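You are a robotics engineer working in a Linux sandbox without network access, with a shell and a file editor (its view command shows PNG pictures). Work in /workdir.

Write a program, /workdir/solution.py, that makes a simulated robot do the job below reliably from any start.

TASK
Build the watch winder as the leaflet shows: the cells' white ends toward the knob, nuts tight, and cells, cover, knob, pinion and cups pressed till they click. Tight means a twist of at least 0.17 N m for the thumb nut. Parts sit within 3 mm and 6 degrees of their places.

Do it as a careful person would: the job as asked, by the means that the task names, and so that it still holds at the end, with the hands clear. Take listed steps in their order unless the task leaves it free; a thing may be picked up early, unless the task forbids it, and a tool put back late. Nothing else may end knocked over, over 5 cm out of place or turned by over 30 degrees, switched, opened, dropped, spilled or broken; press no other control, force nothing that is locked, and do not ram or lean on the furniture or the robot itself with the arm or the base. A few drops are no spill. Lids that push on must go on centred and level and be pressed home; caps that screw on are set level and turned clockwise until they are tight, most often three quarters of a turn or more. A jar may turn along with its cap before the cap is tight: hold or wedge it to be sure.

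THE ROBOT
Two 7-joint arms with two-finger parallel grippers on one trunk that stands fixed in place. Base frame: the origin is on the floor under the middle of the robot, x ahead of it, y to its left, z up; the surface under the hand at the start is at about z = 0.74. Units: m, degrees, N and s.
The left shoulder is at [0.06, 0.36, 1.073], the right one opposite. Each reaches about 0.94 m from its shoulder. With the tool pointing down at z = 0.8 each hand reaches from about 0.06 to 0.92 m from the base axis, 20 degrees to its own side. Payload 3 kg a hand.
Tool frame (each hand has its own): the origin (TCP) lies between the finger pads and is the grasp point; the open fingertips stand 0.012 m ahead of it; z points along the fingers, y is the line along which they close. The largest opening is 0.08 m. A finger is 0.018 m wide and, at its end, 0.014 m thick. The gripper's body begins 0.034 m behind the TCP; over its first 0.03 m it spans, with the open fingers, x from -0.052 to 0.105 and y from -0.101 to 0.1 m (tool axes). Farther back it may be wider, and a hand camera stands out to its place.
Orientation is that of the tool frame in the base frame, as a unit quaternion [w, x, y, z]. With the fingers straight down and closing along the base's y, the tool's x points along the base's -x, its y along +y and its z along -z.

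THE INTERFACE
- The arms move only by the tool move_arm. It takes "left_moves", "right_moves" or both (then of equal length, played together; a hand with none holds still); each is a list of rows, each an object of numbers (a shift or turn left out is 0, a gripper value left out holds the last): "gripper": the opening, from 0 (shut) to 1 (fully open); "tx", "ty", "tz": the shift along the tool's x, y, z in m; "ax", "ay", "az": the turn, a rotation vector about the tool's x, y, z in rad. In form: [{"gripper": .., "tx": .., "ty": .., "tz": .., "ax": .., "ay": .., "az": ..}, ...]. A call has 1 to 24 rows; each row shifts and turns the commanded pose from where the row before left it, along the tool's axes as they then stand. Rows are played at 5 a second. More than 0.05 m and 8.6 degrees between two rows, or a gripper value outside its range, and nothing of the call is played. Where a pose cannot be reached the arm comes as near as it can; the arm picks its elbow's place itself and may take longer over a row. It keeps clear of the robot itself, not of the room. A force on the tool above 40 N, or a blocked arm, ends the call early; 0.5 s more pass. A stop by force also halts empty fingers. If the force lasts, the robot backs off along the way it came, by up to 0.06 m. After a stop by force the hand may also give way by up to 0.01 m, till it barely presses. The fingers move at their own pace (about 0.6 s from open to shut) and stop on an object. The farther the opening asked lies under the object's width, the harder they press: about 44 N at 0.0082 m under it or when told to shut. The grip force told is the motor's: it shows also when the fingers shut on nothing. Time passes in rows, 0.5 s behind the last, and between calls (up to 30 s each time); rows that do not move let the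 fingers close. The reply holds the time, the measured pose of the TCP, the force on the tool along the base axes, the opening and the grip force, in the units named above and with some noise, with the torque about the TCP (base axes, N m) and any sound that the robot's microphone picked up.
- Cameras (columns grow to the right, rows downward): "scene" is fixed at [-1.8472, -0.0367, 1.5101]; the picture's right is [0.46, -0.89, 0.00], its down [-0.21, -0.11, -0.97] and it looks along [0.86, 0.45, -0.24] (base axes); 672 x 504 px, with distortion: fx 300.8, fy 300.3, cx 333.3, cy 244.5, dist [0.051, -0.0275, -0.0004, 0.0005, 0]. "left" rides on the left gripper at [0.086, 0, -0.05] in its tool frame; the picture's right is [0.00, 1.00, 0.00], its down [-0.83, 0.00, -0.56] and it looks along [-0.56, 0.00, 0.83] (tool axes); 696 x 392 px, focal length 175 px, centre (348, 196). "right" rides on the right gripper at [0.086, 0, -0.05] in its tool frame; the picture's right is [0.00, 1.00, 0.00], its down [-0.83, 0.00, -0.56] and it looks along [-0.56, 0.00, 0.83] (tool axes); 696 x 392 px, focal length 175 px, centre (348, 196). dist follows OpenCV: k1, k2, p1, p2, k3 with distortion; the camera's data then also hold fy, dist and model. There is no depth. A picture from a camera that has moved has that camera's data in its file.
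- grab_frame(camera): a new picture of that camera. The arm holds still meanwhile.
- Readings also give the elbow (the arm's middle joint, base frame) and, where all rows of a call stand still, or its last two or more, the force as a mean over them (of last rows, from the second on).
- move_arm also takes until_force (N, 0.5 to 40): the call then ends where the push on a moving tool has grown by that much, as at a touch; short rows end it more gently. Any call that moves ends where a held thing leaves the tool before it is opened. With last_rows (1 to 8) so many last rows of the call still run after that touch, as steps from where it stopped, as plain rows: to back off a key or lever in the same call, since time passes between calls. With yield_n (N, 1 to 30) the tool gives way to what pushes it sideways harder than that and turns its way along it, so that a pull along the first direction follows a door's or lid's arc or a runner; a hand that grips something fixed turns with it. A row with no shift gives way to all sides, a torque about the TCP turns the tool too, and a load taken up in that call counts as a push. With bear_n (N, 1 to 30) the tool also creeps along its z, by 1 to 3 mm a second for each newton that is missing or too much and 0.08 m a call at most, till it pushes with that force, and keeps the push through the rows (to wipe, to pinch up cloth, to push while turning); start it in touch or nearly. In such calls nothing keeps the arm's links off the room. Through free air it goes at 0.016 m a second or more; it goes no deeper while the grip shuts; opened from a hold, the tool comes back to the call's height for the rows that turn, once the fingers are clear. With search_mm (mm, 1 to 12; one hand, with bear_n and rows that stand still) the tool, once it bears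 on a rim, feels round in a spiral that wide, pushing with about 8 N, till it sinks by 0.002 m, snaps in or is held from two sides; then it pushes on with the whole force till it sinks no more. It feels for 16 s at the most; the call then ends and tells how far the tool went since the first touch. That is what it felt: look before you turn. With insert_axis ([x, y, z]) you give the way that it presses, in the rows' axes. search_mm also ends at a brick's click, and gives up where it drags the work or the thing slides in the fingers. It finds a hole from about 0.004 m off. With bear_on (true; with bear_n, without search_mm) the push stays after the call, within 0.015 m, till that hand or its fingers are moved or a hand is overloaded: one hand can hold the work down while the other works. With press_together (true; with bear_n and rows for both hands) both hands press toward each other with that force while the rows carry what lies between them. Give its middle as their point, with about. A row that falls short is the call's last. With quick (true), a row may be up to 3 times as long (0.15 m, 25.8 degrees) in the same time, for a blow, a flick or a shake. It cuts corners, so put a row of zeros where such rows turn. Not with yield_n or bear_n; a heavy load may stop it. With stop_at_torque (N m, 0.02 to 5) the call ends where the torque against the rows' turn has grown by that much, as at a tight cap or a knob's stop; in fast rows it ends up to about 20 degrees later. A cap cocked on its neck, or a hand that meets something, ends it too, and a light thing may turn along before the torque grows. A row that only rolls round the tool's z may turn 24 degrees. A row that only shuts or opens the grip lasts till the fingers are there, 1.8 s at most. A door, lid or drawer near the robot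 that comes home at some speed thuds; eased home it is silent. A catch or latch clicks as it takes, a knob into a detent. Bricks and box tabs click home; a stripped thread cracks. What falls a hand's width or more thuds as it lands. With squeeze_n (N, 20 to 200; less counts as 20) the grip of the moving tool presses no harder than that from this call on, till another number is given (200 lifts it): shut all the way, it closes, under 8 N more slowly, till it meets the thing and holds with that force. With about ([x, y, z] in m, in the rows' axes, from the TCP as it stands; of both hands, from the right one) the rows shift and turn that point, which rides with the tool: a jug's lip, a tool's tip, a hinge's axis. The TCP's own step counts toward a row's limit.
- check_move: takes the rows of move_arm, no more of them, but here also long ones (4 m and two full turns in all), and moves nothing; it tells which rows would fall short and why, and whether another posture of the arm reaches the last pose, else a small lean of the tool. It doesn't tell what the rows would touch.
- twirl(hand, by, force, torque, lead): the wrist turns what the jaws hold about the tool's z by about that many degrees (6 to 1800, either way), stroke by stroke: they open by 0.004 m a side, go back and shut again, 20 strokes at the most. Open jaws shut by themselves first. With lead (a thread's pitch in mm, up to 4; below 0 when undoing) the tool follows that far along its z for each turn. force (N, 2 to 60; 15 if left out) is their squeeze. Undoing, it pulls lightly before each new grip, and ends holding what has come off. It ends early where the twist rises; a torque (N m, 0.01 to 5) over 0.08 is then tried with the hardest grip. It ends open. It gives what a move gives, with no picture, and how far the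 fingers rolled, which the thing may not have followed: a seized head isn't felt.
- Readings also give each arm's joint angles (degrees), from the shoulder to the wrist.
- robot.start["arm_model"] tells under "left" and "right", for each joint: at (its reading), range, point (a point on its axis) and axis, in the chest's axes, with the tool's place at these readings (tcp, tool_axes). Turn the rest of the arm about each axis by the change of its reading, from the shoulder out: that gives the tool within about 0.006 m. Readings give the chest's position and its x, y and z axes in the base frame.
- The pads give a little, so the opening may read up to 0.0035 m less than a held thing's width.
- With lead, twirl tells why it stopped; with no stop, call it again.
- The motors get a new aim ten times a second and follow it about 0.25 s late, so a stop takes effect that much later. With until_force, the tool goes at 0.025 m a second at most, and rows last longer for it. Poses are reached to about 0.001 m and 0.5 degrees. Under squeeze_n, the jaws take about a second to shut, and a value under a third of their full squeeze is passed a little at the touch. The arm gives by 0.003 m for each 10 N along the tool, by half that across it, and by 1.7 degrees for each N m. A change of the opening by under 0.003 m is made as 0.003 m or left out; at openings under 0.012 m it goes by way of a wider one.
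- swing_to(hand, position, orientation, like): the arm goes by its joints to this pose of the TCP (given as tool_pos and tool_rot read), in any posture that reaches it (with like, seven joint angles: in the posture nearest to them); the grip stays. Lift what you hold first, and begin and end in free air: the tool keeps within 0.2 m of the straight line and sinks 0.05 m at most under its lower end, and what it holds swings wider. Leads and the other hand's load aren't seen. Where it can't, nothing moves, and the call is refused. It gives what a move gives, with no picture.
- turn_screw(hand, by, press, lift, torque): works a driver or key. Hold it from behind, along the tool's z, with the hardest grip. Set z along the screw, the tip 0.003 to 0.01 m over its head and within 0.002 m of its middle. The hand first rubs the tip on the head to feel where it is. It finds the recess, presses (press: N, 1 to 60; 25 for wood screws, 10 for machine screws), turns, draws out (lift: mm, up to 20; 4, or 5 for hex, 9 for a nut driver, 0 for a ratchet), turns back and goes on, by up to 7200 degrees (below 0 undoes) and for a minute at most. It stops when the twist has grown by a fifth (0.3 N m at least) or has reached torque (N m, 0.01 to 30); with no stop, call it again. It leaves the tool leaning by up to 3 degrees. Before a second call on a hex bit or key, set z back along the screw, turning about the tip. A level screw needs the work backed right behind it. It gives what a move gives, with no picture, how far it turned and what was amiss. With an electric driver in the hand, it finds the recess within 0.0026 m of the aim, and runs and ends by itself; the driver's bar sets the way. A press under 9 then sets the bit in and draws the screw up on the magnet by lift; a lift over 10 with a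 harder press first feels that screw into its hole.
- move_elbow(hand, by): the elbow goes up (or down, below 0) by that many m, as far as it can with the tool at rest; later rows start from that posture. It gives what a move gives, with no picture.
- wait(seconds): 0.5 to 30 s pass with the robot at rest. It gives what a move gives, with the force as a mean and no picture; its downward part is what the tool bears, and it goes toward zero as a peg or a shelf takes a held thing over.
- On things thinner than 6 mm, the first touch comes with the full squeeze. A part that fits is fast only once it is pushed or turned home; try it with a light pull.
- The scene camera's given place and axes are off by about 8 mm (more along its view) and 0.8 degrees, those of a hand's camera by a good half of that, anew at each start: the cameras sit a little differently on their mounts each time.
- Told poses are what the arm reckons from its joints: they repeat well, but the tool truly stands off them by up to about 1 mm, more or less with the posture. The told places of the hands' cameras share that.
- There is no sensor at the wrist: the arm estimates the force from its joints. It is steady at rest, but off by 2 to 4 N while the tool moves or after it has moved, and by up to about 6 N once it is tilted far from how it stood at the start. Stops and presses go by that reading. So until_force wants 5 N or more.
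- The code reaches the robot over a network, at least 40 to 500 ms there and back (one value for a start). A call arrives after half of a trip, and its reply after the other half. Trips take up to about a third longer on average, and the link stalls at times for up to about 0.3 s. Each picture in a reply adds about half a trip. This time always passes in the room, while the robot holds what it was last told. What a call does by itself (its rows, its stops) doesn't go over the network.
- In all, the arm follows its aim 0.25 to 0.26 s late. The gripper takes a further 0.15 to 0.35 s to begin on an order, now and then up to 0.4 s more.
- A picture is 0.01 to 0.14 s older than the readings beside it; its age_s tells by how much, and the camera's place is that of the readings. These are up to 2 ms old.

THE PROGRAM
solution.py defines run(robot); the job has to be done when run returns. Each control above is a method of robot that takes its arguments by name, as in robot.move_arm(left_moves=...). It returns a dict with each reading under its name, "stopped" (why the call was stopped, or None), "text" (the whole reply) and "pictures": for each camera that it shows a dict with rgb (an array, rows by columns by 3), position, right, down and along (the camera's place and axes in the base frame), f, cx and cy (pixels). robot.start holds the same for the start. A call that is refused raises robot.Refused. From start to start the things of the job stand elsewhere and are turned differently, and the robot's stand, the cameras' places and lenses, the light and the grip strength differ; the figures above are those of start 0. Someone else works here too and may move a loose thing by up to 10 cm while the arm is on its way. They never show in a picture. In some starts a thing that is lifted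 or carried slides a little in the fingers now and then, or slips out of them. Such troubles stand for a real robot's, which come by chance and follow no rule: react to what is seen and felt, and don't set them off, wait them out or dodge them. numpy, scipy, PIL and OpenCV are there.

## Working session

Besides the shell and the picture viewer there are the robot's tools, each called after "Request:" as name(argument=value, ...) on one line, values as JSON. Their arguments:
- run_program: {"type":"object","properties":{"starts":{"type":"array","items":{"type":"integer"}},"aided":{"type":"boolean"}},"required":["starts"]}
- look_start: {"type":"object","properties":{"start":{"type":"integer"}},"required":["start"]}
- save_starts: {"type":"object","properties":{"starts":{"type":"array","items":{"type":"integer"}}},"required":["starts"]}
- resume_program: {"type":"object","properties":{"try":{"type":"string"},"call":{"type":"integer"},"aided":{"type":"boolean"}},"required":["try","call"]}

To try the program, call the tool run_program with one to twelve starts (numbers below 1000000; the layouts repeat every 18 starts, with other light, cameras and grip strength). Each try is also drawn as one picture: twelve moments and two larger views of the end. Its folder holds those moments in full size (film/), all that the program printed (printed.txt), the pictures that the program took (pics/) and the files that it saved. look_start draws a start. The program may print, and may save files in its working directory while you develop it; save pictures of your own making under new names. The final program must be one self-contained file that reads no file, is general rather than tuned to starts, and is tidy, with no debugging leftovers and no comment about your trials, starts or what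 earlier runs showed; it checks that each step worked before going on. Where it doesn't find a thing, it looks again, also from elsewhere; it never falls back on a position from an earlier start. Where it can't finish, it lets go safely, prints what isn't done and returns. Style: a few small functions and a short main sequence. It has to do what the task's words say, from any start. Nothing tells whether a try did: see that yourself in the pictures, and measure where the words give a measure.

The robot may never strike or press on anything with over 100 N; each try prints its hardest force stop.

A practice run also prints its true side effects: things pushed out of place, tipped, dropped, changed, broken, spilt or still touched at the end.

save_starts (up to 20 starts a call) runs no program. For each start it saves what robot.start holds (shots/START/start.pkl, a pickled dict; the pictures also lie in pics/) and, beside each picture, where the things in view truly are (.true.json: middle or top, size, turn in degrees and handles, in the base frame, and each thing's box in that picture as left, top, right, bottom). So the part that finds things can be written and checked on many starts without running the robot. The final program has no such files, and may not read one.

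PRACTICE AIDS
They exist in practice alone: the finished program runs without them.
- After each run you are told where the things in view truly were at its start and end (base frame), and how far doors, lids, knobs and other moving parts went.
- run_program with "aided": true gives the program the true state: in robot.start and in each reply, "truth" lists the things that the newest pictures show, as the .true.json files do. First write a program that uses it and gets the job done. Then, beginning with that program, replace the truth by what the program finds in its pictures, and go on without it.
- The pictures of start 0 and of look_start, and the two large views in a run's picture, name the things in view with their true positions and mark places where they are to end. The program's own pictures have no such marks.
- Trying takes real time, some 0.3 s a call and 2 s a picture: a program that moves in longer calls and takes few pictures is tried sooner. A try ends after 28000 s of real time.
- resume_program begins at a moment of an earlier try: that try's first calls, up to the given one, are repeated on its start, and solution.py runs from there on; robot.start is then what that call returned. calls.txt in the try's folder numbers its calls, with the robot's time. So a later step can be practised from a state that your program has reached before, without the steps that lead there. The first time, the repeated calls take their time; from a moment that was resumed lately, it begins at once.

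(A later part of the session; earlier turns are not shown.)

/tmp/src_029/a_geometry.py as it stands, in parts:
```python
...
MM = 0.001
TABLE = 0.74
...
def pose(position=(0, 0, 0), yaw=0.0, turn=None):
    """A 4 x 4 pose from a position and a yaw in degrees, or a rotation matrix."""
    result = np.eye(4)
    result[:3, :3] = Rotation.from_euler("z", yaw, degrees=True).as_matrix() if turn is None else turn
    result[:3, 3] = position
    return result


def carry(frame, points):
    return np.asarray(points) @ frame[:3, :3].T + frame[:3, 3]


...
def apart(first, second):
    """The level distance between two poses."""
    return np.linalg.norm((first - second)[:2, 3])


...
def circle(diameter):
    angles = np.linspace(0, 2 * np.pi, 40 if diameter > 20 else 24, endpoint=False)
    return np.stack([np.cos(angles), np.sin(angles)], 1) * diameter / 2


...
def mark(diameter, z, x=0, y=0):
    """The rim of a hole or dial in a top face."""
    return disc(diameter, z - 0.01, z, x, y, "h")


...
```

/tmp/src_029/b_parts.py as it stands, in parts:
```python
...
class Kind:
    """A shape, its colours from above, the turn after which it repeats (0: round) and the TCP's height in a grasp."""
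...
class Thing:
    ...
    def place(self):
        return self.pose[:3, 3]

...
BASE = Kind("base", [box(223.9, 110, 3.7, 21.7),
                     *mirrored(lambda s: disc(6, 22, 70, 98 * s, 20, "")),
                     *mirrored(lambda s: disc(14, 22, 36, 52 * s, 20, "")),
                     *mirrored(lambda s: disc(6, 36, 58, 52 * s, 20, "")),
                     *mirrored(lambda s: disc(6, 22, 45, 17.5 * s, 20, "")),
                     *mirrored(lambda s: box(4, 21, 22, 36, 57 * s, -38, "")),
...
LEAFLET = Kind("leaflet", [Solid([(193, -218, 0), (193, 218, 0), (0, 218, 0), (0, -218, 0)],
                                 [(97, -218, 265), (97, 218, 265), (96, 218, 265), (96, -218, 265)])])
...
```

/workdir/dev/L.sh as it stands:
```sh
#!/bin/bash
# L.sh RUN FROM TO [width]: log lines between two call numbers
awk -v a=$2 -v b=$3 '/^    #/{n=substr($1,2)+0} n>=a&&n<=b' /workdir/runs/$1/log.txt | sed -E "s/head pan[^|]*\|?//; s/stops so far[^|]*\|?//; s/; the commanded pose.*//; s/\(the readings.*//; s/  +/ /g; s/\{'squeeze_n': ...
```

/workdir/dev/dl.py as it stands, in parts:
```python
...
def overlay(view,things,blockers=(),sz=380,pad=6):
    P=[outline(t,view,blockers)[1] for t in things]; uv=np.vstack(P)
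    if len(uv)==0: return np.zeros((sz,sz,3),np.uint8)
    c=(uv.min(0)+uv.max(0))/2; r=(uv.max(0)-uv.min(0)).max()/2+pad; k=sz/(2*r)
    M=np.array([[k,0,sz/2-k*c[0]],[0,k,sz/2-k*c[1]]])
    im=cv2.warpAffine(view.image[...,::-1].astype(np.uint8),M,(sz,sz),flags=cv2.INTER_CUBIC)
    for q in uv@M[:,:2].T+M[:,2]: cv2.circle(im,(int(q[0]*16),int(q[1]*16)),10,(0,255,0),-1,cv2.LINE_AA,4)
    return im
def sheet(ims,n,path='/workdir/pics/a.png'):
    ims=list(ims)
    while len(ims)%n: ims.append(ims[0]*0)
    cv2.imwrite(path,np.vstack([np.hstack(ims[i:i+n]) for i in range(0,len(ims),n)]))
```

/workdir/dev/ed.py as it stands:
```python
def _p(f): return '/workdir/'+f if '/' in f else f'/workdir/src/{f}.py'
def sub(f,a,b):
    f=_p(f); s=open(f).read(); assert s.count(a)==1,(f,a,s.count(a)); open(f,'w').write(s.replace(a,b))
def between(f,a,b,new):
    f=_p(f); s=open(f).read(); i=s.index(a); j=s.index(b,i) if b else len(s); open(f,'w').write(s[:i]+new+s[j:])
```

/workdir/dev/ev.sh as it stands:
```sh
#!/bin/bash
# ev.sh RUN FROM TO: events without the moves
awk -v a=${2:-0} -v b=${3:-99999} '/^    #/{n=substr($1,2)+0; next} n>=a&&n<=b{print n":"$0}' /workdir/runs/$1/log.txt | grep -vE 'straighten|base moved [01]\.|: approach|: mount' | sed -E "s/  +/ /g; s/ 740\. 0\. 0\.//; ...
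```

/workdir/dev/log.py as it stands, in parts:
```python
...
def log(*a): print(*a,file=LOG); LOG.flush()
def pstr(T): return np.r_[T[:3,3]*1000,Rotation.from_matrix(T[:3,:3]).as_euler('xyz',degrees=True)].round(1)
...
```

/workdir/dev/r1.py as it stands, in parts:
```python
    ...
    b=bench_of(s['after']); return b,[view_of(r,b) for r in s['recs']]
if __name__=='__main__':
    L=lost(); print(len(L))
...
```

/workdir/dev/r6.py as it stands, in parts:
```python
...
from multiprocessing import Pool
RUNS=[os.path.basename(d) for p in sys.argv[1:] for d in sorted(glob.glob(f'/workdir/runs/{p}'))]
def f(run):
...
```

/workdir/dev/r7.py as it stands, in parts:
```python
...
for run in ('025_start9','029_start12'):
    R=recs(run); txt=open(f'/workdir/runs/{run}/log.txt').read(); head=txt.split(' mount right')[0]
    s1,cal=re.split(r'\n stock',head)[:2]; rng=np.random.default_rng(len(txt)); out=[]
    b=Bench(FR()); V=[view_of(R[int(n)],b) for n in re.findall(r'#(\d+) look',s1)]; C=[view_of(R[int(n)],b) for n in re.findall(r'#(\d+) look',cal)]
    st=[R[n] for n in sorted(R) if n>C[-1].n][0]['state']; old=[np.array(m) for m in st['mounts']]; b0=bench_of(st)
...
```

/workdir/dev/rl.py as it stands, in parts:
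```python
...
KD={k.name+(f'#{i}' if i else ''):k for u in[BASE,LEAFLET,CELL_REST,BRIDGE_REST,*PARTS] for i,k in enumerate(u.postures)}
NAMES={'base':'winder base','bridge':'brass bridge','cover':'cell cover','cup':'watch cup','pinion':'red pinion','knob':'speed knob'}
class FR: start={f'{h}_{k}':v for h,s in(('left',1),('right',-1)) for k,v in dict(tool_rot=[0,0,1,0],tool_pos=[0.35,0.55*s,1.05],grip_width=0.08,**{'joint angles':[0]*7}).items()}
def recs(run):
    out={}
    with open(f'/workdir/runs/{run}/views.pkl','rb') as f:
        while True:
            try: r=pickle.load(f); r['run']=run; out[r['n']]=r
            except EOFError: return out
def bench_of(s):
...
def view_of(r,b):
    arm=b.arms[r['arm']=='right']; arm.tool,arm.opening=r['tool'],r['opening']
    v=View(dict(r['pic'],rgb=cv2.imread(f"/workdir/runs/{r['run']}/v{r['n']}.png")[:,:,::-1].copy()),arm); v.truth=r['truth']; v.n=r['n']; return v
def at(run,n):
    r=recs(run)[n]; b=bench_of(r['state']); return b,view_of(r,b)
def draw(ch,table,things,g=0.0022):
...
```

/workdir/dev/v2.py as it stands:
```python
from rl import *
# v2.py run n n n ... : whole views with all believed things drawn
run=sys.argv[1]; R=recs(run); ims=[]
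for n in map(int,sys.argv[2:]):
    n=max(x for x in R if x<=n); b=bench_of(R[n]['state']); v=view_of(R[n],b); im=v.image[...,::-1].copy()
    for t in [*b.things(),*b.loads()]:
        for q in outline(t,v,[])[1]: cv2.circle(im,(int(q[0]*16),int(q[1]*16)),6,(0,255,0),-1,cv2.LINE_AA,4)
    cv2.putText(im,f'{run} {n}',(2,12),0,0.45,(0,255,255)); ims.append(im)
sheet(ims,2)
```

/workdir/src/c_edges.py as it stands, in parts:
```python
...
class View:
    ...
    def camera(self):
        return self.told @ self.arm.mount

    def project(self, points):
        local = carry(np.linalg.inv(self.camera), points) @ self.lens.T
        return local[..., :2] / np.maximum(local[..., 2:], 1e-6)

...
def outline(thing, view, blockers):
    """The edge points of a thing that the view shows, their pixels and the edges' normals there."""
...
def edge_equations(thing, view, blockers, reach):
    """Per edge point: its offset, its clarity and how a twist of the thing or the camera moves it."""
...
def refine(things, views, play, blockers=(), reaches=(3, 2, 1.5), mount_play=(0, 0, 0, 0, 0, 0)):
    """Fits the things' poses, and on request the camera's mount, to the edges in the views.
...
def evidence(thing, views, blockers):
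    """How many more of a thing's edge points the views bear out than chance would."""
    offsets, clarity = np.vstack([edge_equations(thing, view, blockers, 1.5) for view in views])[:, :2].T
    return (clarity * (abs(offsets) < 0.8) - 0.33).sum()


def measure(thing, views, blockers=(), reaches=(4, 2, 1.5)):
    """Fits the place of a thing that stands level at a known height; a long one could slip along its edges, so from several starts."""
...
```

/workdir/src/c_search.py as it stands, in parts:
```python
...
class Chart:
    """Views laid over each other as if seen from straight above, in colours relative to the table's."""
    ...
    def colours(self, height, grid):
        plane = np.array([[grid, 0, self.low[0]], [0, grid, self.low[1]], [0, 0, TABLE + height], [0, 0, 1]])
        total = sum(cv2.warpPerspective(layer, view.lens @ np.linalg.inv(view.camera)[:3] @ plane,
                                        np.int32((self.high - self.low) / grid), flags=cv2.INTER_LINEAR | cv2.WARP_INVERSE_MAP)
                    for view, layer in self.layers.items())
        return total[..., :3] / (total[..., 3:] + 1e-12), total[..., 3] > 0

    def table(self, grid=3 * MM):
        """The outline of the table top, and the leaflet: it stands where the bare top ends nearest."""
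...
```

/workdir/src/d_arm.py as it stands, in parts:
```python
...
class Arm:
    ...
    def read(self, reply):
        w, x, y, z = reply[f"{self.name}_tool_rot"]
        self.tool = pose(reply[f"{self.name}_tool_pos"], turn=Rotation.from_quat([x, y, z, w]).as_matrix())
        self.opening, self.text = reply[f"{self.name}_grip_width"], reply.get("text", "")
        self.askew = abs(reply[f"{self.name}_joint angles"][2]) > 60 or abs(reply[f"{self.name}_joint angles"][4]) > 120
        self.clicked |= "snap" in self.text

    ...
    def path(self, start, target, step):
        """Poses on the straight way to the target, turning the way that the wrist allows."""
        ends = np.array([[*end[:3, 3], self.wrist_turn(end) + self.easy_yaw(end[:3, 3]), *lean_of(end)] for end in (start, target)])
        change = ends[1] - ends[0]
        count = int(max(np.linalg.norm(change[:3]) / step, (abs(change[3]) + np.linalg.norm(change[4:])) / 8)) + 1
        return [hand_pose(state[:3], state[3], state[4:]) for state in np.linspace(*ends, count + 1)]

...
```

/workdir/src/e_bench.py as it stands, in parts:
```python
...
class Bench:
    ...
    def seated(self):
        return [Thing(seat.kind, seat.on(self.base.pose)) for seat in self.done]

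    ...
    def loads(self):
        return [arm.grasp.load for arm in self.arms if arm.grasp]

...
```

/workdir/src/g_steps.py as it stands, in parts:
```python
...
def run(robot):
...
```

View /workdir/pics/a.png

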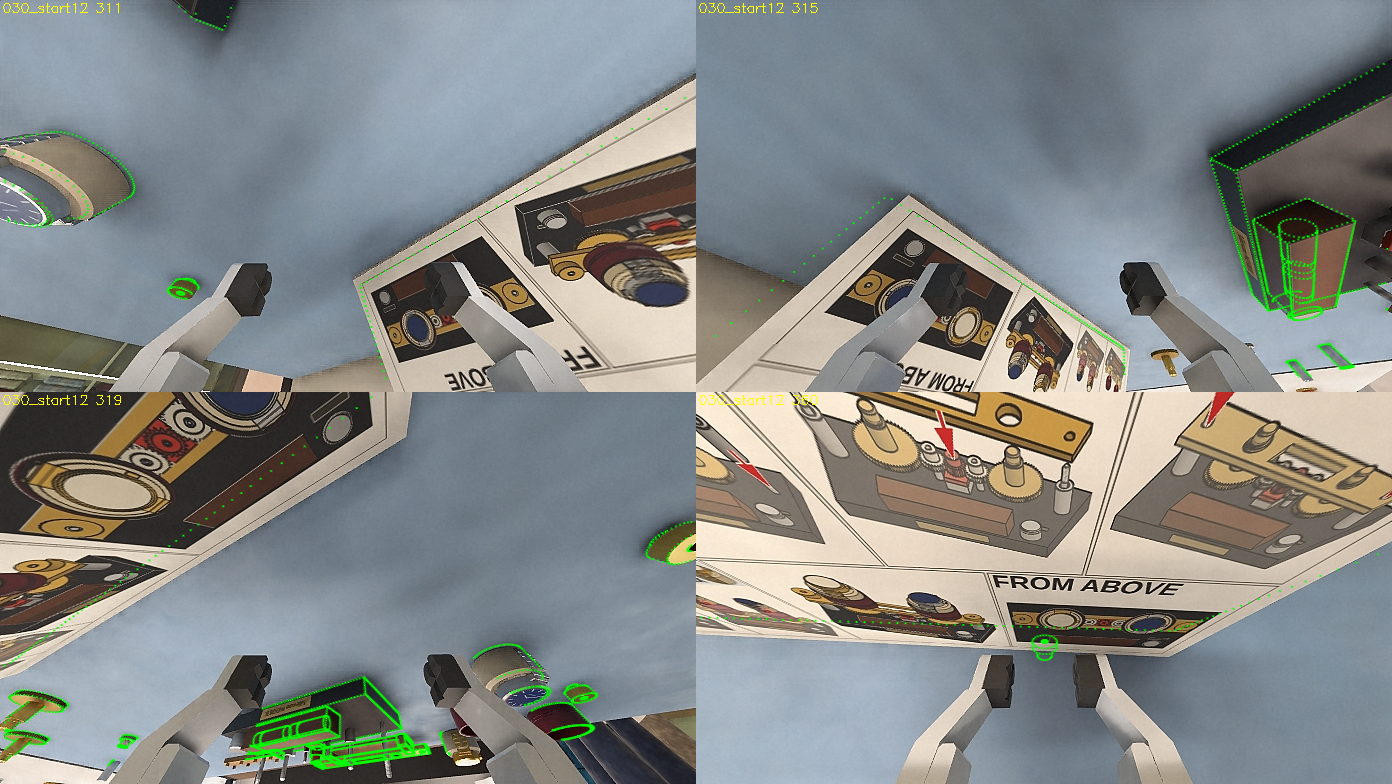

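```bash
cd /workdir/dev; cat > r8.py <<'EOF'
from r1 import *
from multiprocessing import Pool
RUNS=[os.path.basename(d) for p in sys.argv[1:] for d in sorted(glob.glob(f'/workdir/runs/{p}'))]
def first(run):
    R=recs(run); txt=open(f'/workdir/runs/{run}/log.txt').read(); head=txt.split(' mount right')[0]
    s1,cal=re.split(r'\n stock',head)[:2]; ns=[int(n) for n in re.findall(r'#(\d+) look',s1)]; nc=[int(n) for n in re.findall(r'#(\d+) look',cal)]
    b=bench_of([R[n] for n in sorted(R) if n>nc[-1]][0]['state'])
    return b,[view_of(R[n],b) for n in ns],[view_of(R[n],b) for n in nc]
def f(run):
    b,V,C=first(run); old=b.leaflet.pose; _,l2=Chart(V[:8]).table(); _,l3=Chart(V).table()
    t=Thing(LEAFLET,l3.pose); g=0
    ims=[]
    v=min(V,key=lambda v:np.linalg.norm(v.camera[:3,3]-l3.place))
    ch=Chart(V,None,(),l3.place[:2]-(0.12,0.3),l3.place[:2]+(0.1,0.3)); im=draw(ch,None,[],0.0015) if 0 else None
    a=ch.colours(0,0.0015)[0]*[1,1,2]
    l=np.stack([a[...,2]+(2*a[...,0]+a[...,1])/3,a[...,2]+(-a[...,0]+a[...,1])/3,a[...,2]-(a[...,0]+2*a[...,1])/3],-1)
    im=np.ascontiguousarray(np.clip(np.exp(l)*110,0,255).astype(np.uint8)[...,::-1])[:399,:145]
    for P,c in ((old,(0,0,255)),(l2.pose,(0,255,0)),(l3.pose,(255,0,0))):
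        cv2.polylines(im,[np.int32((carry(P,LEAFLET.corners[:4])[:,:2]-ch.low)/0.0015)],True,c)
    cv2.putText(im,run[9:],(2,12),0,0.45,(0,255,255))
    return im
if __name__=='__main__':
    with Pool(2) as P: sheet(P.map(f,RUNS),9)
EOF
python3 r8.py '030_*' '025_start[3469]' '025_start13' '029_start16'
```

```text
(no output)
```

View /workdir/pics/a.png

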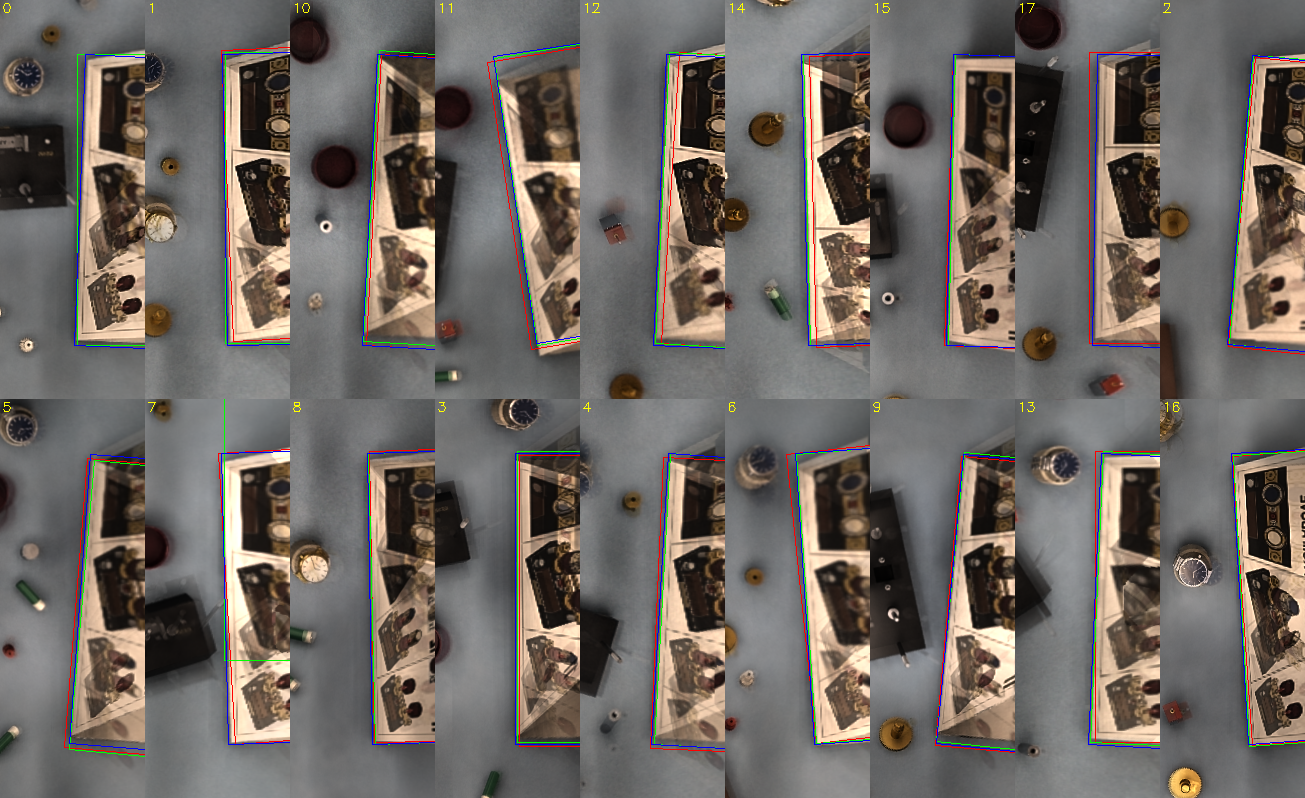

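```bash
cd /workdir; dev/ev.sh 030_start11 430 560 190 | head -12; echo; dev/ev.sh 030_start1 0 9999 400 | grep -E 'stock|INSPECT|pinion|watch' | sed -E 's/(bridge|cup|cover|cell|motor|spacer|small gear|large gear|thumb nut|knob)\[[^]]*\] ?//g' | cut -c1-170 | head -24; echo; dev/ev.sh 030_start10 900 1100 170 | head -30
```

```text
435: !fit: the large gear slipped out of the fingers
466: stock [632. -61.3 -82.6] 9 of 10 bridge[417. -102.] cup[691. -240.] cup[694. -504.] gold watch[524. -373.] silver watch[632. -339.] thumb nut[406. -279.] thumb nut[378. -546.] spacer[51
477: INSPECT 466 477 large gear#1 [866.9 146.9] -> nothing true [-301.6 136.6 36. ] h 32 dyaw -0 tilt 0
477: INSPECT 477 477 large gear#1 [958.2 118.7] -> nothing true [-197. 321.9 36. ] h 32 dyaw -21 tilt 0
490: INSPECT 477 490 large gear#1 [473.4 146.5] -> nothing true [-33.2 -20.3 7. ] h 41 dyaw 118 tilt 9
490:FIT 9 large gear call 490 clock 814 real 1394
495: !fit: the large gear is not to be seen
528: stock [631.9 -61.3 -82.6] 9 of 10 bridge[417. -102.] cup[691. -241.] cup[693. -504.] gold watch[523. -372.] silver watch[632. -339.] thumb nut[405. -279.] thumb nut[377. -545.] spacer[5
539: INSPECT 528 539 large gear#1 [405.7 137.8] -> nothing true [-29.7 -11.2 7. ] h 41 dyaw -44 tilt 9
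550: INSPECT 539 550 large gear#1 [881.4 135.3] -> nothing no truth
550: INSPECT 550 550 large gear#1 [948.1 124.1] -> nothing no truth
550:FIT 9 large gear call 550 clock 928 real 1564

35: stock [658.1 -28.4 -98.3] 4 of 19 
56: stock [655.6 -24.1 -97.8] 18 of 19 silver watch[792. -253.] pinion[649. 279.] 
56: INSPECT 56 56 gold watch [1090.6 320.9] -> nothing true [-283.6 -370.9 0. ] h 37 dyaw 118 tilt 0
56: INSPECT 56 56 gold watch [1093.5 442.4] -> nothing true [-286.5 -492.4 0. ] h 37 dyaw 118 tilt 0
56: INSPECT 56 56 gold watch [1092.9 555.8] -> nothing true [-285.9 -605.8 0. ] h 37 dyaw 118 tilt 0
211:FIT 5 pinion call 211 clock 370 real 678
217: there True pinion [649.2 278.7 0. ] agree 0.82 true [-0.2 -0.7 0. ] h 14 dyaw 0 tilt 0
232: !fit: the pinion does not get to its seat
233: set_down pinion [645. 275. -60.]
250: INSPECT 238 250 pinion [645. 275.] -> pinion [645.2 274.6 0. ] true [-0.2 -0.6 0. ] h 14 dyaw 0 tilt 0
281: stock [655.9 -24.5 -97.8] 13 of 14 silver watch[792. -252.] pinion[645. 275.]
281: INSPECT 281 281 gold watch [1078.2 537.1] -> nothing true [-271.2 -587.1 0. ] h 37 dyaw 118 tilt 0
281: INSPECT 281 281 gold watch [1079.4 243.4] -> nothing true [-272.4 -293.4 0. ] h 37 dyaw 118 tilt 0
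281: INSPECT 281 281 gold watch [1079.9 442.2] -> nothing true [-272.9 -492.2 0. ] h 37 dyaw 118 tilt 0
281:FIT 5 pinion call 281 clock 490 real 879
286: there True pinion [645.4 274.5 0. ] agree 0.83 true [-0.4 -0.5 0. ] h 14 dyaw 0 tilt 0
821:FIT 17 gold watch call 821 clock 1442 real 3107
821: !fit: the gold watch is not to be seen
857: stock [655.5 -25.2 -97.8] 1 of 2 silver watch[792. -253.]
857: INSPECT 857 857 gold watch [1093.2 405.7] -> nothing true [-244.2 -524.7 0. ] h 37 dyaw 125 tilt 0
857: INSPECT 857 857 gold watch [1093.5 276.1] -> nothing true [-244.5 -395.1 0. ] h 37 dyaw 125 tilt 0
857: INSPECT 857 857 gold watch [1081.2 476.9] -> nothing true [-232.2 -595.9 0. ] h 37 dyaw 125 tilt 0
857:FIT 17 gold watch call 857 clock 1503 real 3186
857: !fit: the gold watch is not to be seen

905: hold agree 0.62 [-0.9 0.5 -0.5] [0.2 -0.8 -0. ] no truth
911: press() h 1.0 off [0.1 -0.7]
912: press(24,) h -0.3 off [0.5 0. ] click True
914:FIT 17 gold watch call 914 clock 1721 real 3304
924: there False gold watch [543.2 -445.5 171.1] agree 0.57 true [-0.9 0.3 0. ] h 37 dyaw -1 tilt 0
930: there True gold watch [544.6 -446.1 170.5] agree 0.57 true [0.6 -0. 0. ] h 37 dyaw -1 tilt 0
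944: hold agree 0.49 [-0.6 0.5 -0.3] [-0.4 1.1 -0. ] true [0. -0.6 0.2] h 37 dyaw 0 tilt 0
950: press() h 0.1 off [-0.3 0.1]
953: SEATED gold watch agree 0.61 [0.5 -0.2 0.4 -0.5 0.9 -2.1] true [-0.3 0.2 0. ] h 37 dyaw 0 tilt 0
953:FIT 18 silver watch call 953 clock 1789 real 3398
959: there False silver watch [548.3 -310. -25. ] agree 0.57 true [0.1 -1. 0. ] h 37 dyaw -1 tilt 0
965: there False silver watch [548.5 -310.1 -109.8] agree 0.55 true [1. -0.2 0. ] h 37 dyaw 84 tilt 0
971: there False silver watch [548.4 -311.3 -25.9] agree 0.50 true [-0.5 0.1 0. ] h 37 dyaw -0 tilt 0
977: there False silver watch [548.5 -310. -108. ] agree 0.53 true [1.1 -0.1 0. ] h 37 dyaw 82 tilt 0
983: there False silver watch [548.2 -311.2 -26. ] agree 0.55 true [-0.3 0.1 0. ] h 37 dyaw -0 tilt 0
989: there False silver watch [547.6 -310.3 38.3] agree 0.53 true [-0.2 -0.8 0. ] h 37 dyaw -64 tilt 0
995: there False silver watch [547.9 -310.3 -26.2] agree 0.55 true [0.4 -0.6 0. ] h 37 dyaw 0 tilt 0
1001: there False silver watch [547.1 -310.2 39.9] agree 0.59 true [0.2 -1.2 0. ] h 37 dyaw -66 tilt 0
1007: there False silver watch [548.6 -310.4 -25.6] agree 0.56 true [-0.2 -0.8 0. ] h 37 dyaw -0 tilt 0
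1013: there False silver watch [547.5 -310.2 -110.5] agree 0.57 true [0.6 0.8 0. ] h 37 dyaw 84 tilt 0
1019: there False silver watch [548.5 -311.3 -26. ] agree 0.53 true [-0.6 0. 0. ] h 37 dyaw -0 tilt 0
1025: there False silver watch [547.4 -310.3 -108.4] agree 0.55 true [0.4 0.8 0. ] h 37 dyaw 82 tilt 0
1025: !fit: the silver watch could not be taken up
1061: stock [522.2 -129.6 -90.1] 1 of 1 silver watch[548. -311.]
1061:FIT 18 silver watch call 1061 clock 1946 real 3575
1068: there False silver watch [548.1 -311.6 -25.9] agree 0.48 true [-0.4 0.5 0. ] h 37 dyaw -0 tilt 0
1074: there False silver watch [547.6 -310.1 -109.7] agree 0.58 true [0.7 0.7 0. ] h 37 dyaw 84 tilt 0
1080: there False silver watch [548.8 -310.9 -26.2] agree 0.50 true [-0.7 -0.4 0. ] h 37 dyaw 0 tilt 0
1086: there False silver watch [548. -310.2 -110.7] agree 0.55 true [0.8 0.3 0. ] h 37 dyaw 85 tilt 0
1092: there False silver watch [547.9 -311.2 -25.9] agree 0.52 true [0. 0.2 0. ] h 37 dyaw -0 tilt 0
```

```bash
cd /workdir/dev; cat > w1.py <<'EOF'
from rl import *
ims=[]
def crop(v,P,half,sz=260):
    c=v.project(P); r=half*175/carry(np.linalg.inv(v.camera),P)[2]; k=sz/(2*r)
    M=np.array([[k,0,sz/2-k*c[0]],[0,k,sz/2-k*c[1]]]); im=cv2.warpAffine(v.image[...,::-1].astype(np.uint8),M,(sz,sz),flags=cv2.INTER_CUBIC); cv2.putText(im,str(v.n),(2,12),0,0.45,(0,255,255)); return im
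for run,ns,P,h in (('030_start10',(959,965,971,989,1001),(0.548,-0.311,0.777),0.035),('030_start11',(482,486,490,535,539),(0.437,0.133,0.76),0.06)):
    R=recs(run)
    for n in ns:
        n=max(x for x in R if x<=n); b=bench_of(R[n]['state']); ims.append(crop(view_of(R[n],b),np.array(P),h))
from r8 import first
b,V,C=first('030_start1'); P=np.array((0.807,-0.05,0.777))
for v in sorted(V,key=lambda v:np.linalg.norm(v.camera[:3,3]-P))[:3]: ims.append(crop(v,P,0.06))
R=recs('030_start1'); P=np.array((0.849,-0.119,0.777)); V=[view_of(R[n],b) for n in R if 821<n<=857]
for v in sorted(V,key=lambda v:np.linalg.norm(v.camera[:3,3]-P))[:2]: ims.append(crop(v,P,0.06))
sheet(ims,5)
EOF
python3 w1.py; ./L.sh 030_start1 220 233 200
```

```text
 #220 385.1 l 1 [649.1 279.3 753.3] yaw -60.2 lean 0.2 j [0, 39, 7, 115, -10, 26, -46] F [-1, 0, 1] w 26.3 g 0.0 
 #221 386.1 l 1 [649.7 278.5 754.5] yaw -60.2 lean 0.2 j [0, 39, 7, 115, -10, 27, -46] F [-1, 0, 0] w 26.3 g 0.0 
 #222 387.1 l 1 [649.6 278.8 753.1] yaw -59.7 lean 0.5 j [0, 39, 7, 114, -10, 28, -46] F [-1, 0, 1] w 26.3 g 0.0 
 #223 388.1 l 1 [649. 278.1 753.7] yaw -60.3 lean 0.2 j [0, 39, 7, 115, -10, 26, -46] F [0, 1, 0] w 26.3 g 0.0 
 #224 389.6 l 1 [649. 278.3 753.6] yaw -60.3 lean 0.2 j [0, 39, 7, 115, -10, 26, -46] F [0, 0, 0] w 13.9 g 31.3 
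 #225 390.9 l 3 [648.2 278.4 773.6] yaw -60.3 lean 0.2 j [0, 36, 8, 116, -10, 28, -46] F [-1, 2, -2] w 13.9 g 31.0 
 #226 391.9 l 1 [648. 278.7 803. ] yaw -60.3 lean 0.2 j [-1, 32, 9, 117, -9, 31, -46] F [0, 0, -1] w 13.9 g 30.9 
 #227 396.4 l 18 [678.2 -28.5 835.3] yaw -97.3 lean 0.3 j [19, 50, 18, 80, -18, 52, -56] F [-1, 1, -1] w 13.9 g 31.6 
 #228 look left
 base moved 7.0 [657.4 -19. -97.9] agree 0.98 true [ 6.1 -0.5 0. ] h 70 dyaw -0 tilt 0
 #229 398.3 l 3 [677.6 -22.8 835.5] yaw -97.9 lean 0.3 j [18, 50, 18, 81, -17, 52, -57] F [1, 1, 0] w 13.9 g 31.3 
 #230 look left
 base moved 7.0 [658.3 -12.1 -97.9] agree 0.95 true [13.1 -0.5 0. ] h 70 dyaw -0 tilt 0
 #231 400.2 l 3 [678. -14.4 835.5] yaw -98.2 lean 0.3 j [17, 49, 18, 82, -17, 52, -58] F [-1, 1, 2] w 13.9 g 31.3 
 #232 look left
 base moved 7.0 [659.3 -5.2 -98. ] agree 0.86 true [20.1 -0.6 0. ] h 70 dyaw -0 tilt 0
 !fit: the pinion does not get to its seat
 #233 402.3 l 4 [677.7 -14.7 866.1] yaw -98.2 lean 0.3 j [17, 46, 19, 82, -16, 54, -58] F [-1, 0, -1] w 13.9 g 31.4 
 set_down pinion [645. 275. 740. 0. 0. -60.]
```

View /workdir/pics/a.png

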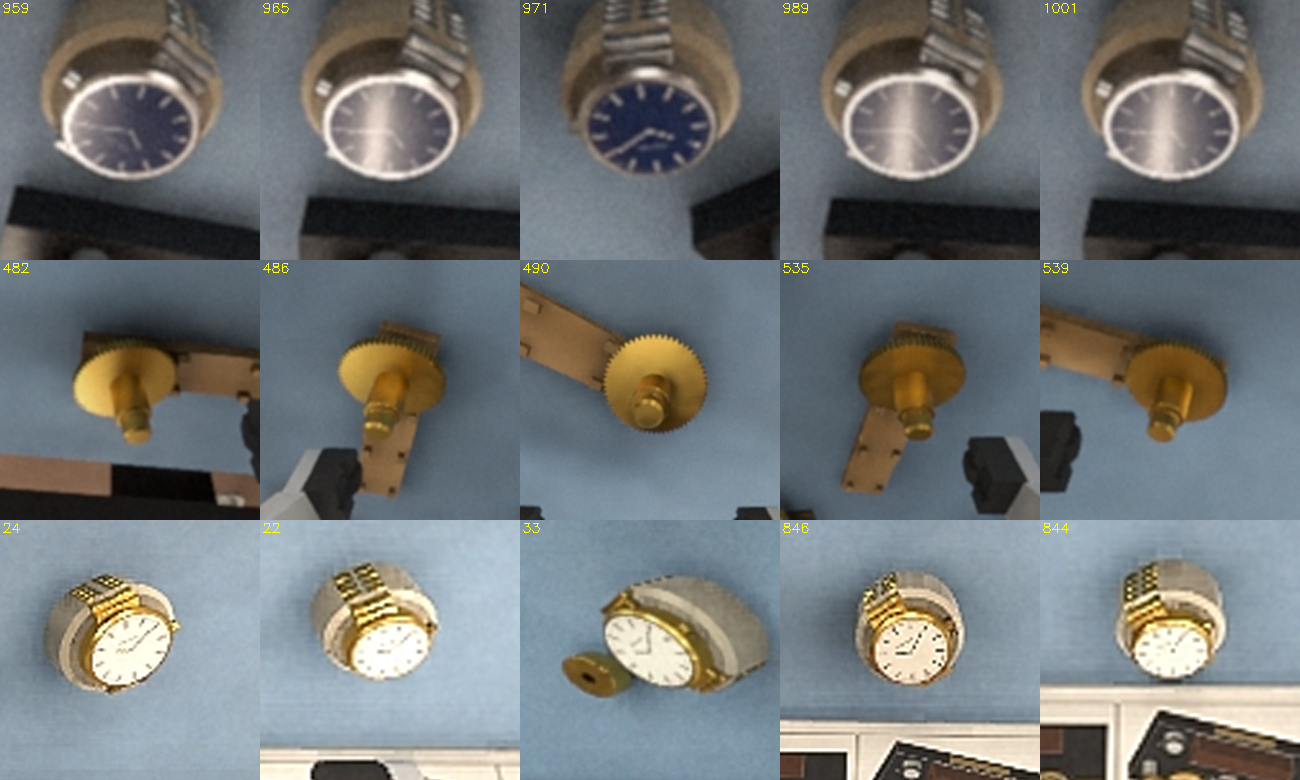

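```bash
cd /workdir/dev; python3 v2.py 030_start1 228 230; cat ../runs/030_*/log.txt | grep 'base moved' | python3 -c "
import sys,re,numpy as np
E=[]
for l in sys.stdin:
    m=re.search(r'agree ([\d.]+) true \[(.*?)\]',l)
    if m: E.append([float(m[1]),*map(float,m[2].split())])
E=np.array(E); print(len(E),np.percentile(E[:,0],[0,1,5,50]),[np.percentile(abs(E[:,i]),[50,90,99,100]) for i in (1,2)])"
```

```text
466 [0.49   0.5665 0.69   0.95  ] [array([ 0.4  ,  1.   , 13.345, 20.1  ]), array([0.3  , 0.9  , 1.335, 3.4  ])]
```

View /workdir/pics/a.png

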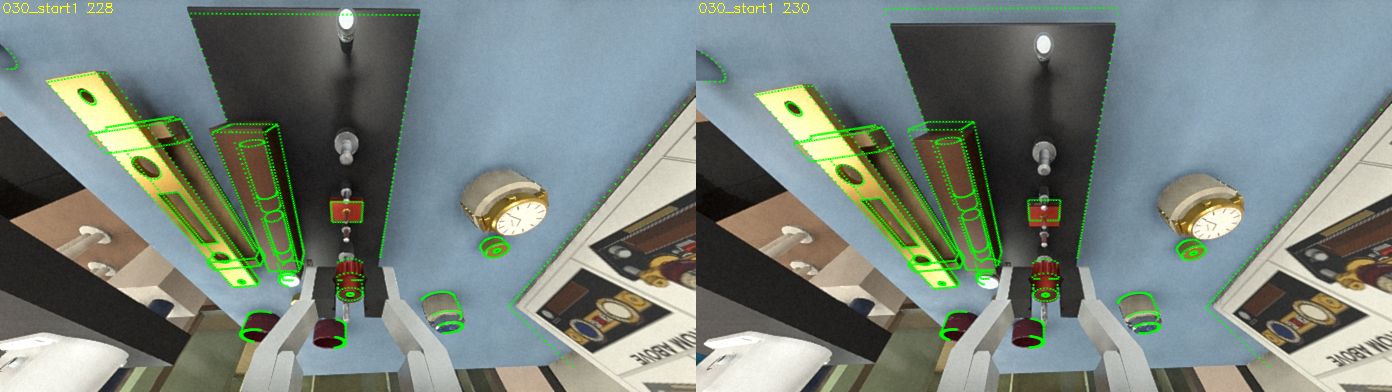

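```bash
cd /workdir/dev; cat > b1.py <<'EOF'
from rl import *
b,v=at('030_start1',228); bl=[*b.seated(),*b.loose,*b.loads()]; start=b.base.pose
T=[t for t in v.truth if t['name']=='winder base'][0]; print(T,pstr(start))
for off in [(0,0),(7,0),(-7,0)]:
    t=Thing(BASE,start@pose(np.array([*off,0])*MM)); a=refine([t],[v],(3,3,0,0,0,4),bl,(4,2,1.5))
    E=edge_equations(t,v,bl,4); px=outline(t,v,bl)[1]; top=px[:,1]<25
    print(off,round(a,2),pstr(np.linalg.inv(start)@t.pose),len(E),top.sum(),np.c_[px[top],E[top,:2]][::8].round(1).tolist())
EOF
python3 b1.py;  grep -E 'base moved' ../runs/030_*/log.txt | awk '$4>2.5' | sed 's/.*030_//; s/.log.txt//' | cut -c1-130
```

```text
{'name': 'winder base', 'centre': [0.656, -0.025, 0.775], 'size': [0.224, 0.11, 0.07], 'yaw': -98.0, 'tilt': 0, 'foot_top_z': [0.74, 0.81]} [656.75 -26.01 740.     0.     0.   -97.78]
(0, 0) 0.76 [-1.26 -0.3   0.    0.    0.   -0.05] 119 57 [[188.8, 14.6, -0.0, 1.0], [392.6, 10.8, -3.0, 1.0], [358.8, 10.5, -3.1, 1.0], [325.0, 10.2, -2.9, 1.0], [291.2, 9.9, -3.0, 1.0], [257.2, 9.6, -3.2, 1.0], [223.1, 9.3, -3.0, 1.0], [189.0, 9.1, -3.0, 1.0]]
(7, 0) 0.54 [ 6.71 -0.36  0.    0.    0.   -0.11] 115 0 []
(-7, 0) 1.0 [-7.   -0.33  0.    0.    0.   -0.1 ] 65 4 [[186.7, 8.5, -0.0, 1.0]]
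start0:  base moved 14.0 [686.6 -60.8 -51.1] agree 0.88 true [14.  -0.5  0. ] h 70 dyaw 0 tilt 0
start0:  base moved 13.9 [695.1 -71.8 -51.1] agree 0.98 true [ 0.1 -0.2  0. ] h 70 dyaw 0 tilt 0
start1:  base moved 7.0 [657.4 -19.  -97.9] agree 0.98 true [ 6.1 -0.5  0. ] h 70 dyaw -0 tilt 0
start1:  base moved 7.0 [658.3 -12.1 -97.9] agree 0.95 true [13.1 -0.5  0. ] h 70 dyaw -0 tilt 0
start1:  base moved 7.0 [659.3  -5.2 -98. ] agree 0.86 true [20.1 -0.6  0. ] h 70 dyaw -0 tilt 0
start1:  base moved 19.6 [655.9 -24.5 -97.8] agree 0.86 true [0.5 0.2 0. ] h 70 dyaw -0 tilt 0
start17:  base moved 6.8 [ 781.7 -195.7  -78.1] agree 0.90 true [1.3 0.  0. ] h 70 dyaw 0 tilt 0
start2:  base moved 7.1 [611.2 -35.6 -84.6] agree 0.82 true [6.4 0.2 0. ] h 70 dyaw 1 tilt 0
start2:  base moved 6.5 [612.3 -42.  -84.5] agree 0.98 true [-0.  -0.3  0. ] h 70 dyaw 0 tilt 0
start7:  base moved 5.2 [724.7 -24.6 -67.9] agree 0.95 true [-0.4  0.5  0. ] h 70 dyaw -0 tilt 0
start7:  base moved 14.0 [716.8 -13.  -68.2] agree 0.85 true [13.8  2.2  0. ] h 70 dyaw 0 tilt 0
start7:  base moved 3.2 [718.7 -12.3 -68.5] agree 0.89 true [13.8  0.3  0. ] h 70 dyaw 1 tilt 0
start7:  base moved 13.6 [723.1 -25.1 -68.5] agree 0.80 true [0.3 0.8 0. ] h 70 dyaw 0 tilt 0
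```

```bash
cd /workdir/dev; python3 - <<'EOF'
from ed import *
between('c_edges','def measure(',None,'''def measure(thing, views, blockers=(), reaches=(4, 2, 1.5)):
    """Fits the place of a thing that stands level at a known height; a long one could slip along its edges, so from several starts."""
    start, best, result = thing.pose, -np.inf, 0.0
    for offset in [(0, 0)] + [(7, 0), (-7, 0), (0, 6), (0, -6), (14, 0), (-14, 0)] * (not thing.kind.round):
        trial = Thing(thing.kind, start @ pose(np.array([*offset, 0]) * MM))
        agreement = refine([trial], views, (3, 3, 0, 0, 0, 0 if thing.kind.round else 4), blockers, reaches)
        rating = evidence(trial, views, blockers)
        if rating > best + 8:
            thing.pose, best, result = trial.pose, rating, agreement
        if result > 0.85:
            break
    return result
''')
EOF
cat > b2.py <<'EOF'
from rl import *
import re
from multiprocessing import Pool
def f(run):
    R=recs(run); out=[]; txt=open(f'/workdir/runs/{run}/log.txt').read()
    for m in re.finditer(r'#(\d+) look \w+\n(?:  hold.*\n)?  base moved',txt):
        r=R[int(m[1])]; T=[t for t in r['truth'] if t['name']=='winder base']
        if not T or not r['held']: continue
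        b=bench_of(r['state']); v=view_of(r,b); c=np.array([*T[0]['centre'][:2],TABLE]); start=b.base.pose; rng=np.random.default_rng(r['n'])
        if apart(start,pose(c))>0.005: continue
        row=[]
        for noise in (0,0.002):
            p=start@pose((*rng.normal(0,1,2)*noise,0),rng.normal()*noise*300)
            for re_ in ((4,2,1.5),(8,4,2,1.5),(12,7,4,2,1.5)):
                t=Thing(BASE,p); a=measure(t,[v],[*b.seated(),*b.loose,*b.loads()],re_); row.append([*(start[:3,:3].T@(c-t.place))[:2]*1000,a])
        out.append((run[9:],r['n'],row))
    return out
if __name__=='__main__':
    with Pool(2) as P: res=sum(P.map(f,[os.path.basename(d) for d in sorted(glob.glob('/workdir/runs/030_*'))],1),[])
    E=np.array([r[2] for r in res]); print(len(E))
    for i in range(E.shape[1]): print(i,np.percentile(abs(E[:,i,0]),[50,90,99,100]),np.percentile(abs(E[:,i,1]),[50,90,99,100]),np.percentile(E[:,i,2],[0,1,10]),[(r[0],r[1]) for r in res if abs(np.array(r[2][i][:2])).max()>2.5][:8])
EOF
time python3 b2.py
```

```text
411
0 [0.37 0.95 1.44 1.69] [0.3  0.85 1.31 2.26] [0.49 0.55 0.74] []
1 [0.38 1.01 1.55 6.44] [0.3  0.86 1.29 2.26] [0.45 0.56 0.76] [('2', 227)]
2 [0.38 1.01 1.44 1.69] [0.3  0.86 1.31 2.96] [0.46 0.56 0.75] [('7', 629)]
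3 [ 0.44  1.44 11.53 17.71] [0.31 0.87 2.25 3.26] [0.35 0.48 0.66] [('0', 489), ('0', 745), ('1', 169), ('10', 203), ('10', 255), ('11', 210), ('12', 169), ('14', 422)]
4 [ 0.4   1.09  3.26 10.48] [0.3  0.87 2.21 3.08] [0.46 0.56 0.74] [('15', 192), ('2', 227), ('2', 281), ('2', 436), ('5', 467), ('5', 469), ('7', 629), ('8', 272)]
5 [ 0.4   1.09  2.69 10.4 ] [0.3  0.87 1.78 2.9 ] [0.46 0.56 0.74] [('2', 227), ('2', 281), ('2', 436), ('5', 469), ('7', 629), ('8', 272)]
real	1m39.118s
user	3m11.584s
sys	0m0.541s
```

```bash
cd /workdir/dev; cat > b3.py <<'EOF'
from rl import *
import re
ims=[]; res={}
M={'post':Kind('p',[mark(6,70)]),'axle':Kind('a',[mark(6,58)]),'sh':Kind('s',[mark(14,36)]),'small':Kind('s',[mark(4,45)])}
X={'post':98,'axle':52,'sh':52,'small':17.5}
for run in ('030_start1','030_start2','030_start5','030_start8','030_start15','030_start17'):
    R=recs(run); txt=open(f'/workdir/runs/{run}/log.txt').read()
    for m in list(re.finditer(r'#(\d+) look \w+\n(?:  hold.*\n)?  base moved',txt))[:14]:
        r=R[int(m[1])]; b=bench_of(r['state']); v=view_of(r,b); bl=[*b.seated(),*b.loose,*b.loads()]
        if measure(b.base,[v],bl,(8,4,2,1.5))<0.9: continue
        for k,kind in M.items():
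            for s in (1,-1):
                t=Thing(kind,b.base.pose@pose((s*X[k]*MM,0.02,0))); E=edge_equations(t,v,[b.base,*bl],3)
                if len(E)>20:
                    d=carry(np.linalg.inv(v.camera),carry(t.pose,kind.middle))[2]
                    if d<0.13:
                        p=t.pose; a=refine([t],[v],(2,2,0,0,0,0),[b.base,*bl],(3,2,1.5)); res.setdefault(k,[]).append([a,*pstr(np.linalg.inv(p)@t.pose)[:2]])
                        if len(res[k])%5==1 and len(res[k])<50: im=overlay(v,[Thing(kind,p)],sz=120,pad=10); cv2.putText(im,k,(2,11),0,0.4,(0,255,255)); ims.append((k,im))
for k,x in res.items(): x=np.array(x); print(k,len(x),np.percentile(x[:,0],[10,50]),np.median(x[:,1:],0),np.percentile(abs(x[:,1:]),[50,90],axis=0).T.ravel())
sheet([im for k,im in sorted(ims,key=lambda p:p[0])],10)
EOF
python3 b3.py
```

```text
axle 76 [0.64 0.88] [0.11 0.14] [0.43 1.48 0.28 0.72]
sh 13 [0.9 1. ] [-0.11 -0.25] [0.4  0.96 0.25 0.38]
small 66 [0.73 0.96] [0.15 0.43] [0.54 1.62 0.48 0.93]
post 35 [0.41 0.63] [-0.01 -0.12] [0.23 0.85 0.24 0.9 ]
```

View /workdir/pics/a.png

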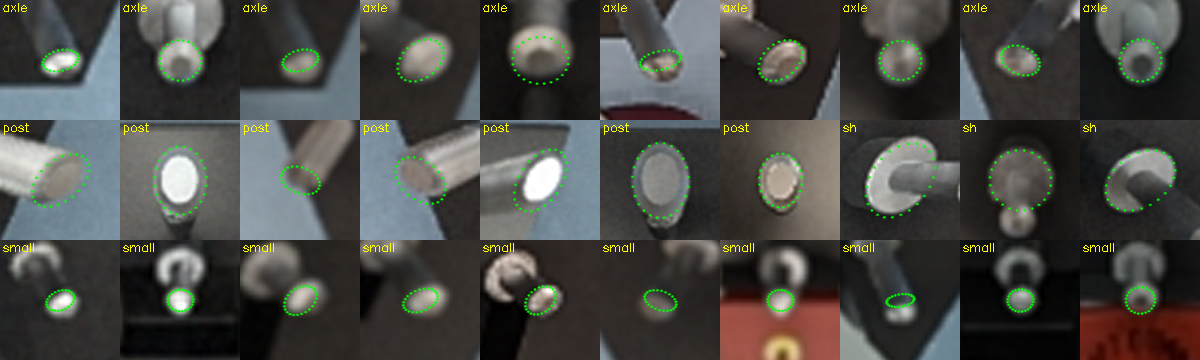

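```bash
cd /workdir/dev; python3 - <<'EOF'
from ed import *
sub('c_edges','start, best, result = thing.pose, -np.inf, 0.0','start, best, result = thing.pose, -1e6, 0.0')
sub('c_edges','if rating > best + 8:','if rating > best + 0.2 * abs(best) + 8:')
sub('dev/b2.py',"((4,2,1.5),(8,4,2,1.5),(12,7,4,2,1.5))","((4,2,1.5),(12,7,4,2,1.5))")
EOF
time python3 b2.py
```

```text
411
0 [0.37 0.95 1.44 1.69] [0.3  0.85 1.31 2.26] [0.49 0.55 0.74] []
1 [0.38 1.   1.44 1.69] [0.3  0.86 1.35 2.96] [0.46 0.56 0.75] [('7', 629)]
2 [ 0.44  1.42  6.48 16.32] [0.31 0.87 2.25 3.26] [0.35 0.47 0.66] [('0', 489), ('0', 745), ('10', 255), ('11', 210), ('14', 422), ('15', 192), ('15', 250), ('15', 361)]
3 [ 0.4   1.08  2.69 10.4 ] [0.3  0.87 1.78 2.9 ] [0.46 0.56 0.74] [('2', 227), ('2', 281), ('2', 436), ('5', 469), ('7', 629), ('8', 272)]
real	0m53.557s
user	1m43.680s
sys	0m0.411s
```

```bash
cd /workdir/dev; cat > b4.py <<'EOF'
from rl import *
ims=[]
for run,n in (('2',227),('2',436),('5',469),('7',629),('8',272),('2',281)):
    r=recs('030_start'+run)[n]; b=bench_of(r['state']); v=view_of(r,b); T=[t for t in r['truth'] if t['name']=='winder base'][0]; c=np.array([*T['centre'][:2],TABLE]); start=b.base.pose; rng=np.random.default_rng(n); rng.normal(0,1,2); rng.normal()
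    p=start@pose((*rng.normal(0,1,2)*0.002,0),rng.normal()*0.6); t=Thing(BASE,p); bl=[*b.seated(),*b.loose,*b.loads()]; a=measure(t,[v],bl,(12,7,4,2,1.5))
    print(run,n,(start[:3,:3].T@(c-p[:3,3]))[:2]*1000,(start[:3,:3].T@(c-t.place))[:2]*1000,round(a,2))
    im=v.image[...,::-1].copy()
    for q in outline(t,v,bl)[1]: cv2.circle(im,(int(q[0]*16),int(q[1]*16)),12,(0,255,0),-1,cv2.LINE_AA,4)
    ims.append(cv2.resize(im,None,fx=0.66,fy=0.66,interpolation=cv2.INTER_AREA))
sheet(ims,3)
EOF
python3 b4.py
```

```text
2 227 [-3.58  2.71] [3.45 0.2 ] 0.8
2 436 [-3.54  2.68] [-10.4  -1.8] 0.6
5 469 [-2.77 -1.68] [-0.16 -2.52] 0.83
7 629 [-4.85 -1.5 ] [-8.49  2.9 ] 0.6
8 272 [-2.72 -1.46] [-2.72 -0.73] 0.98
2 281 [-5.86 -2.72] [-5.89 -0.13] 0.98
```

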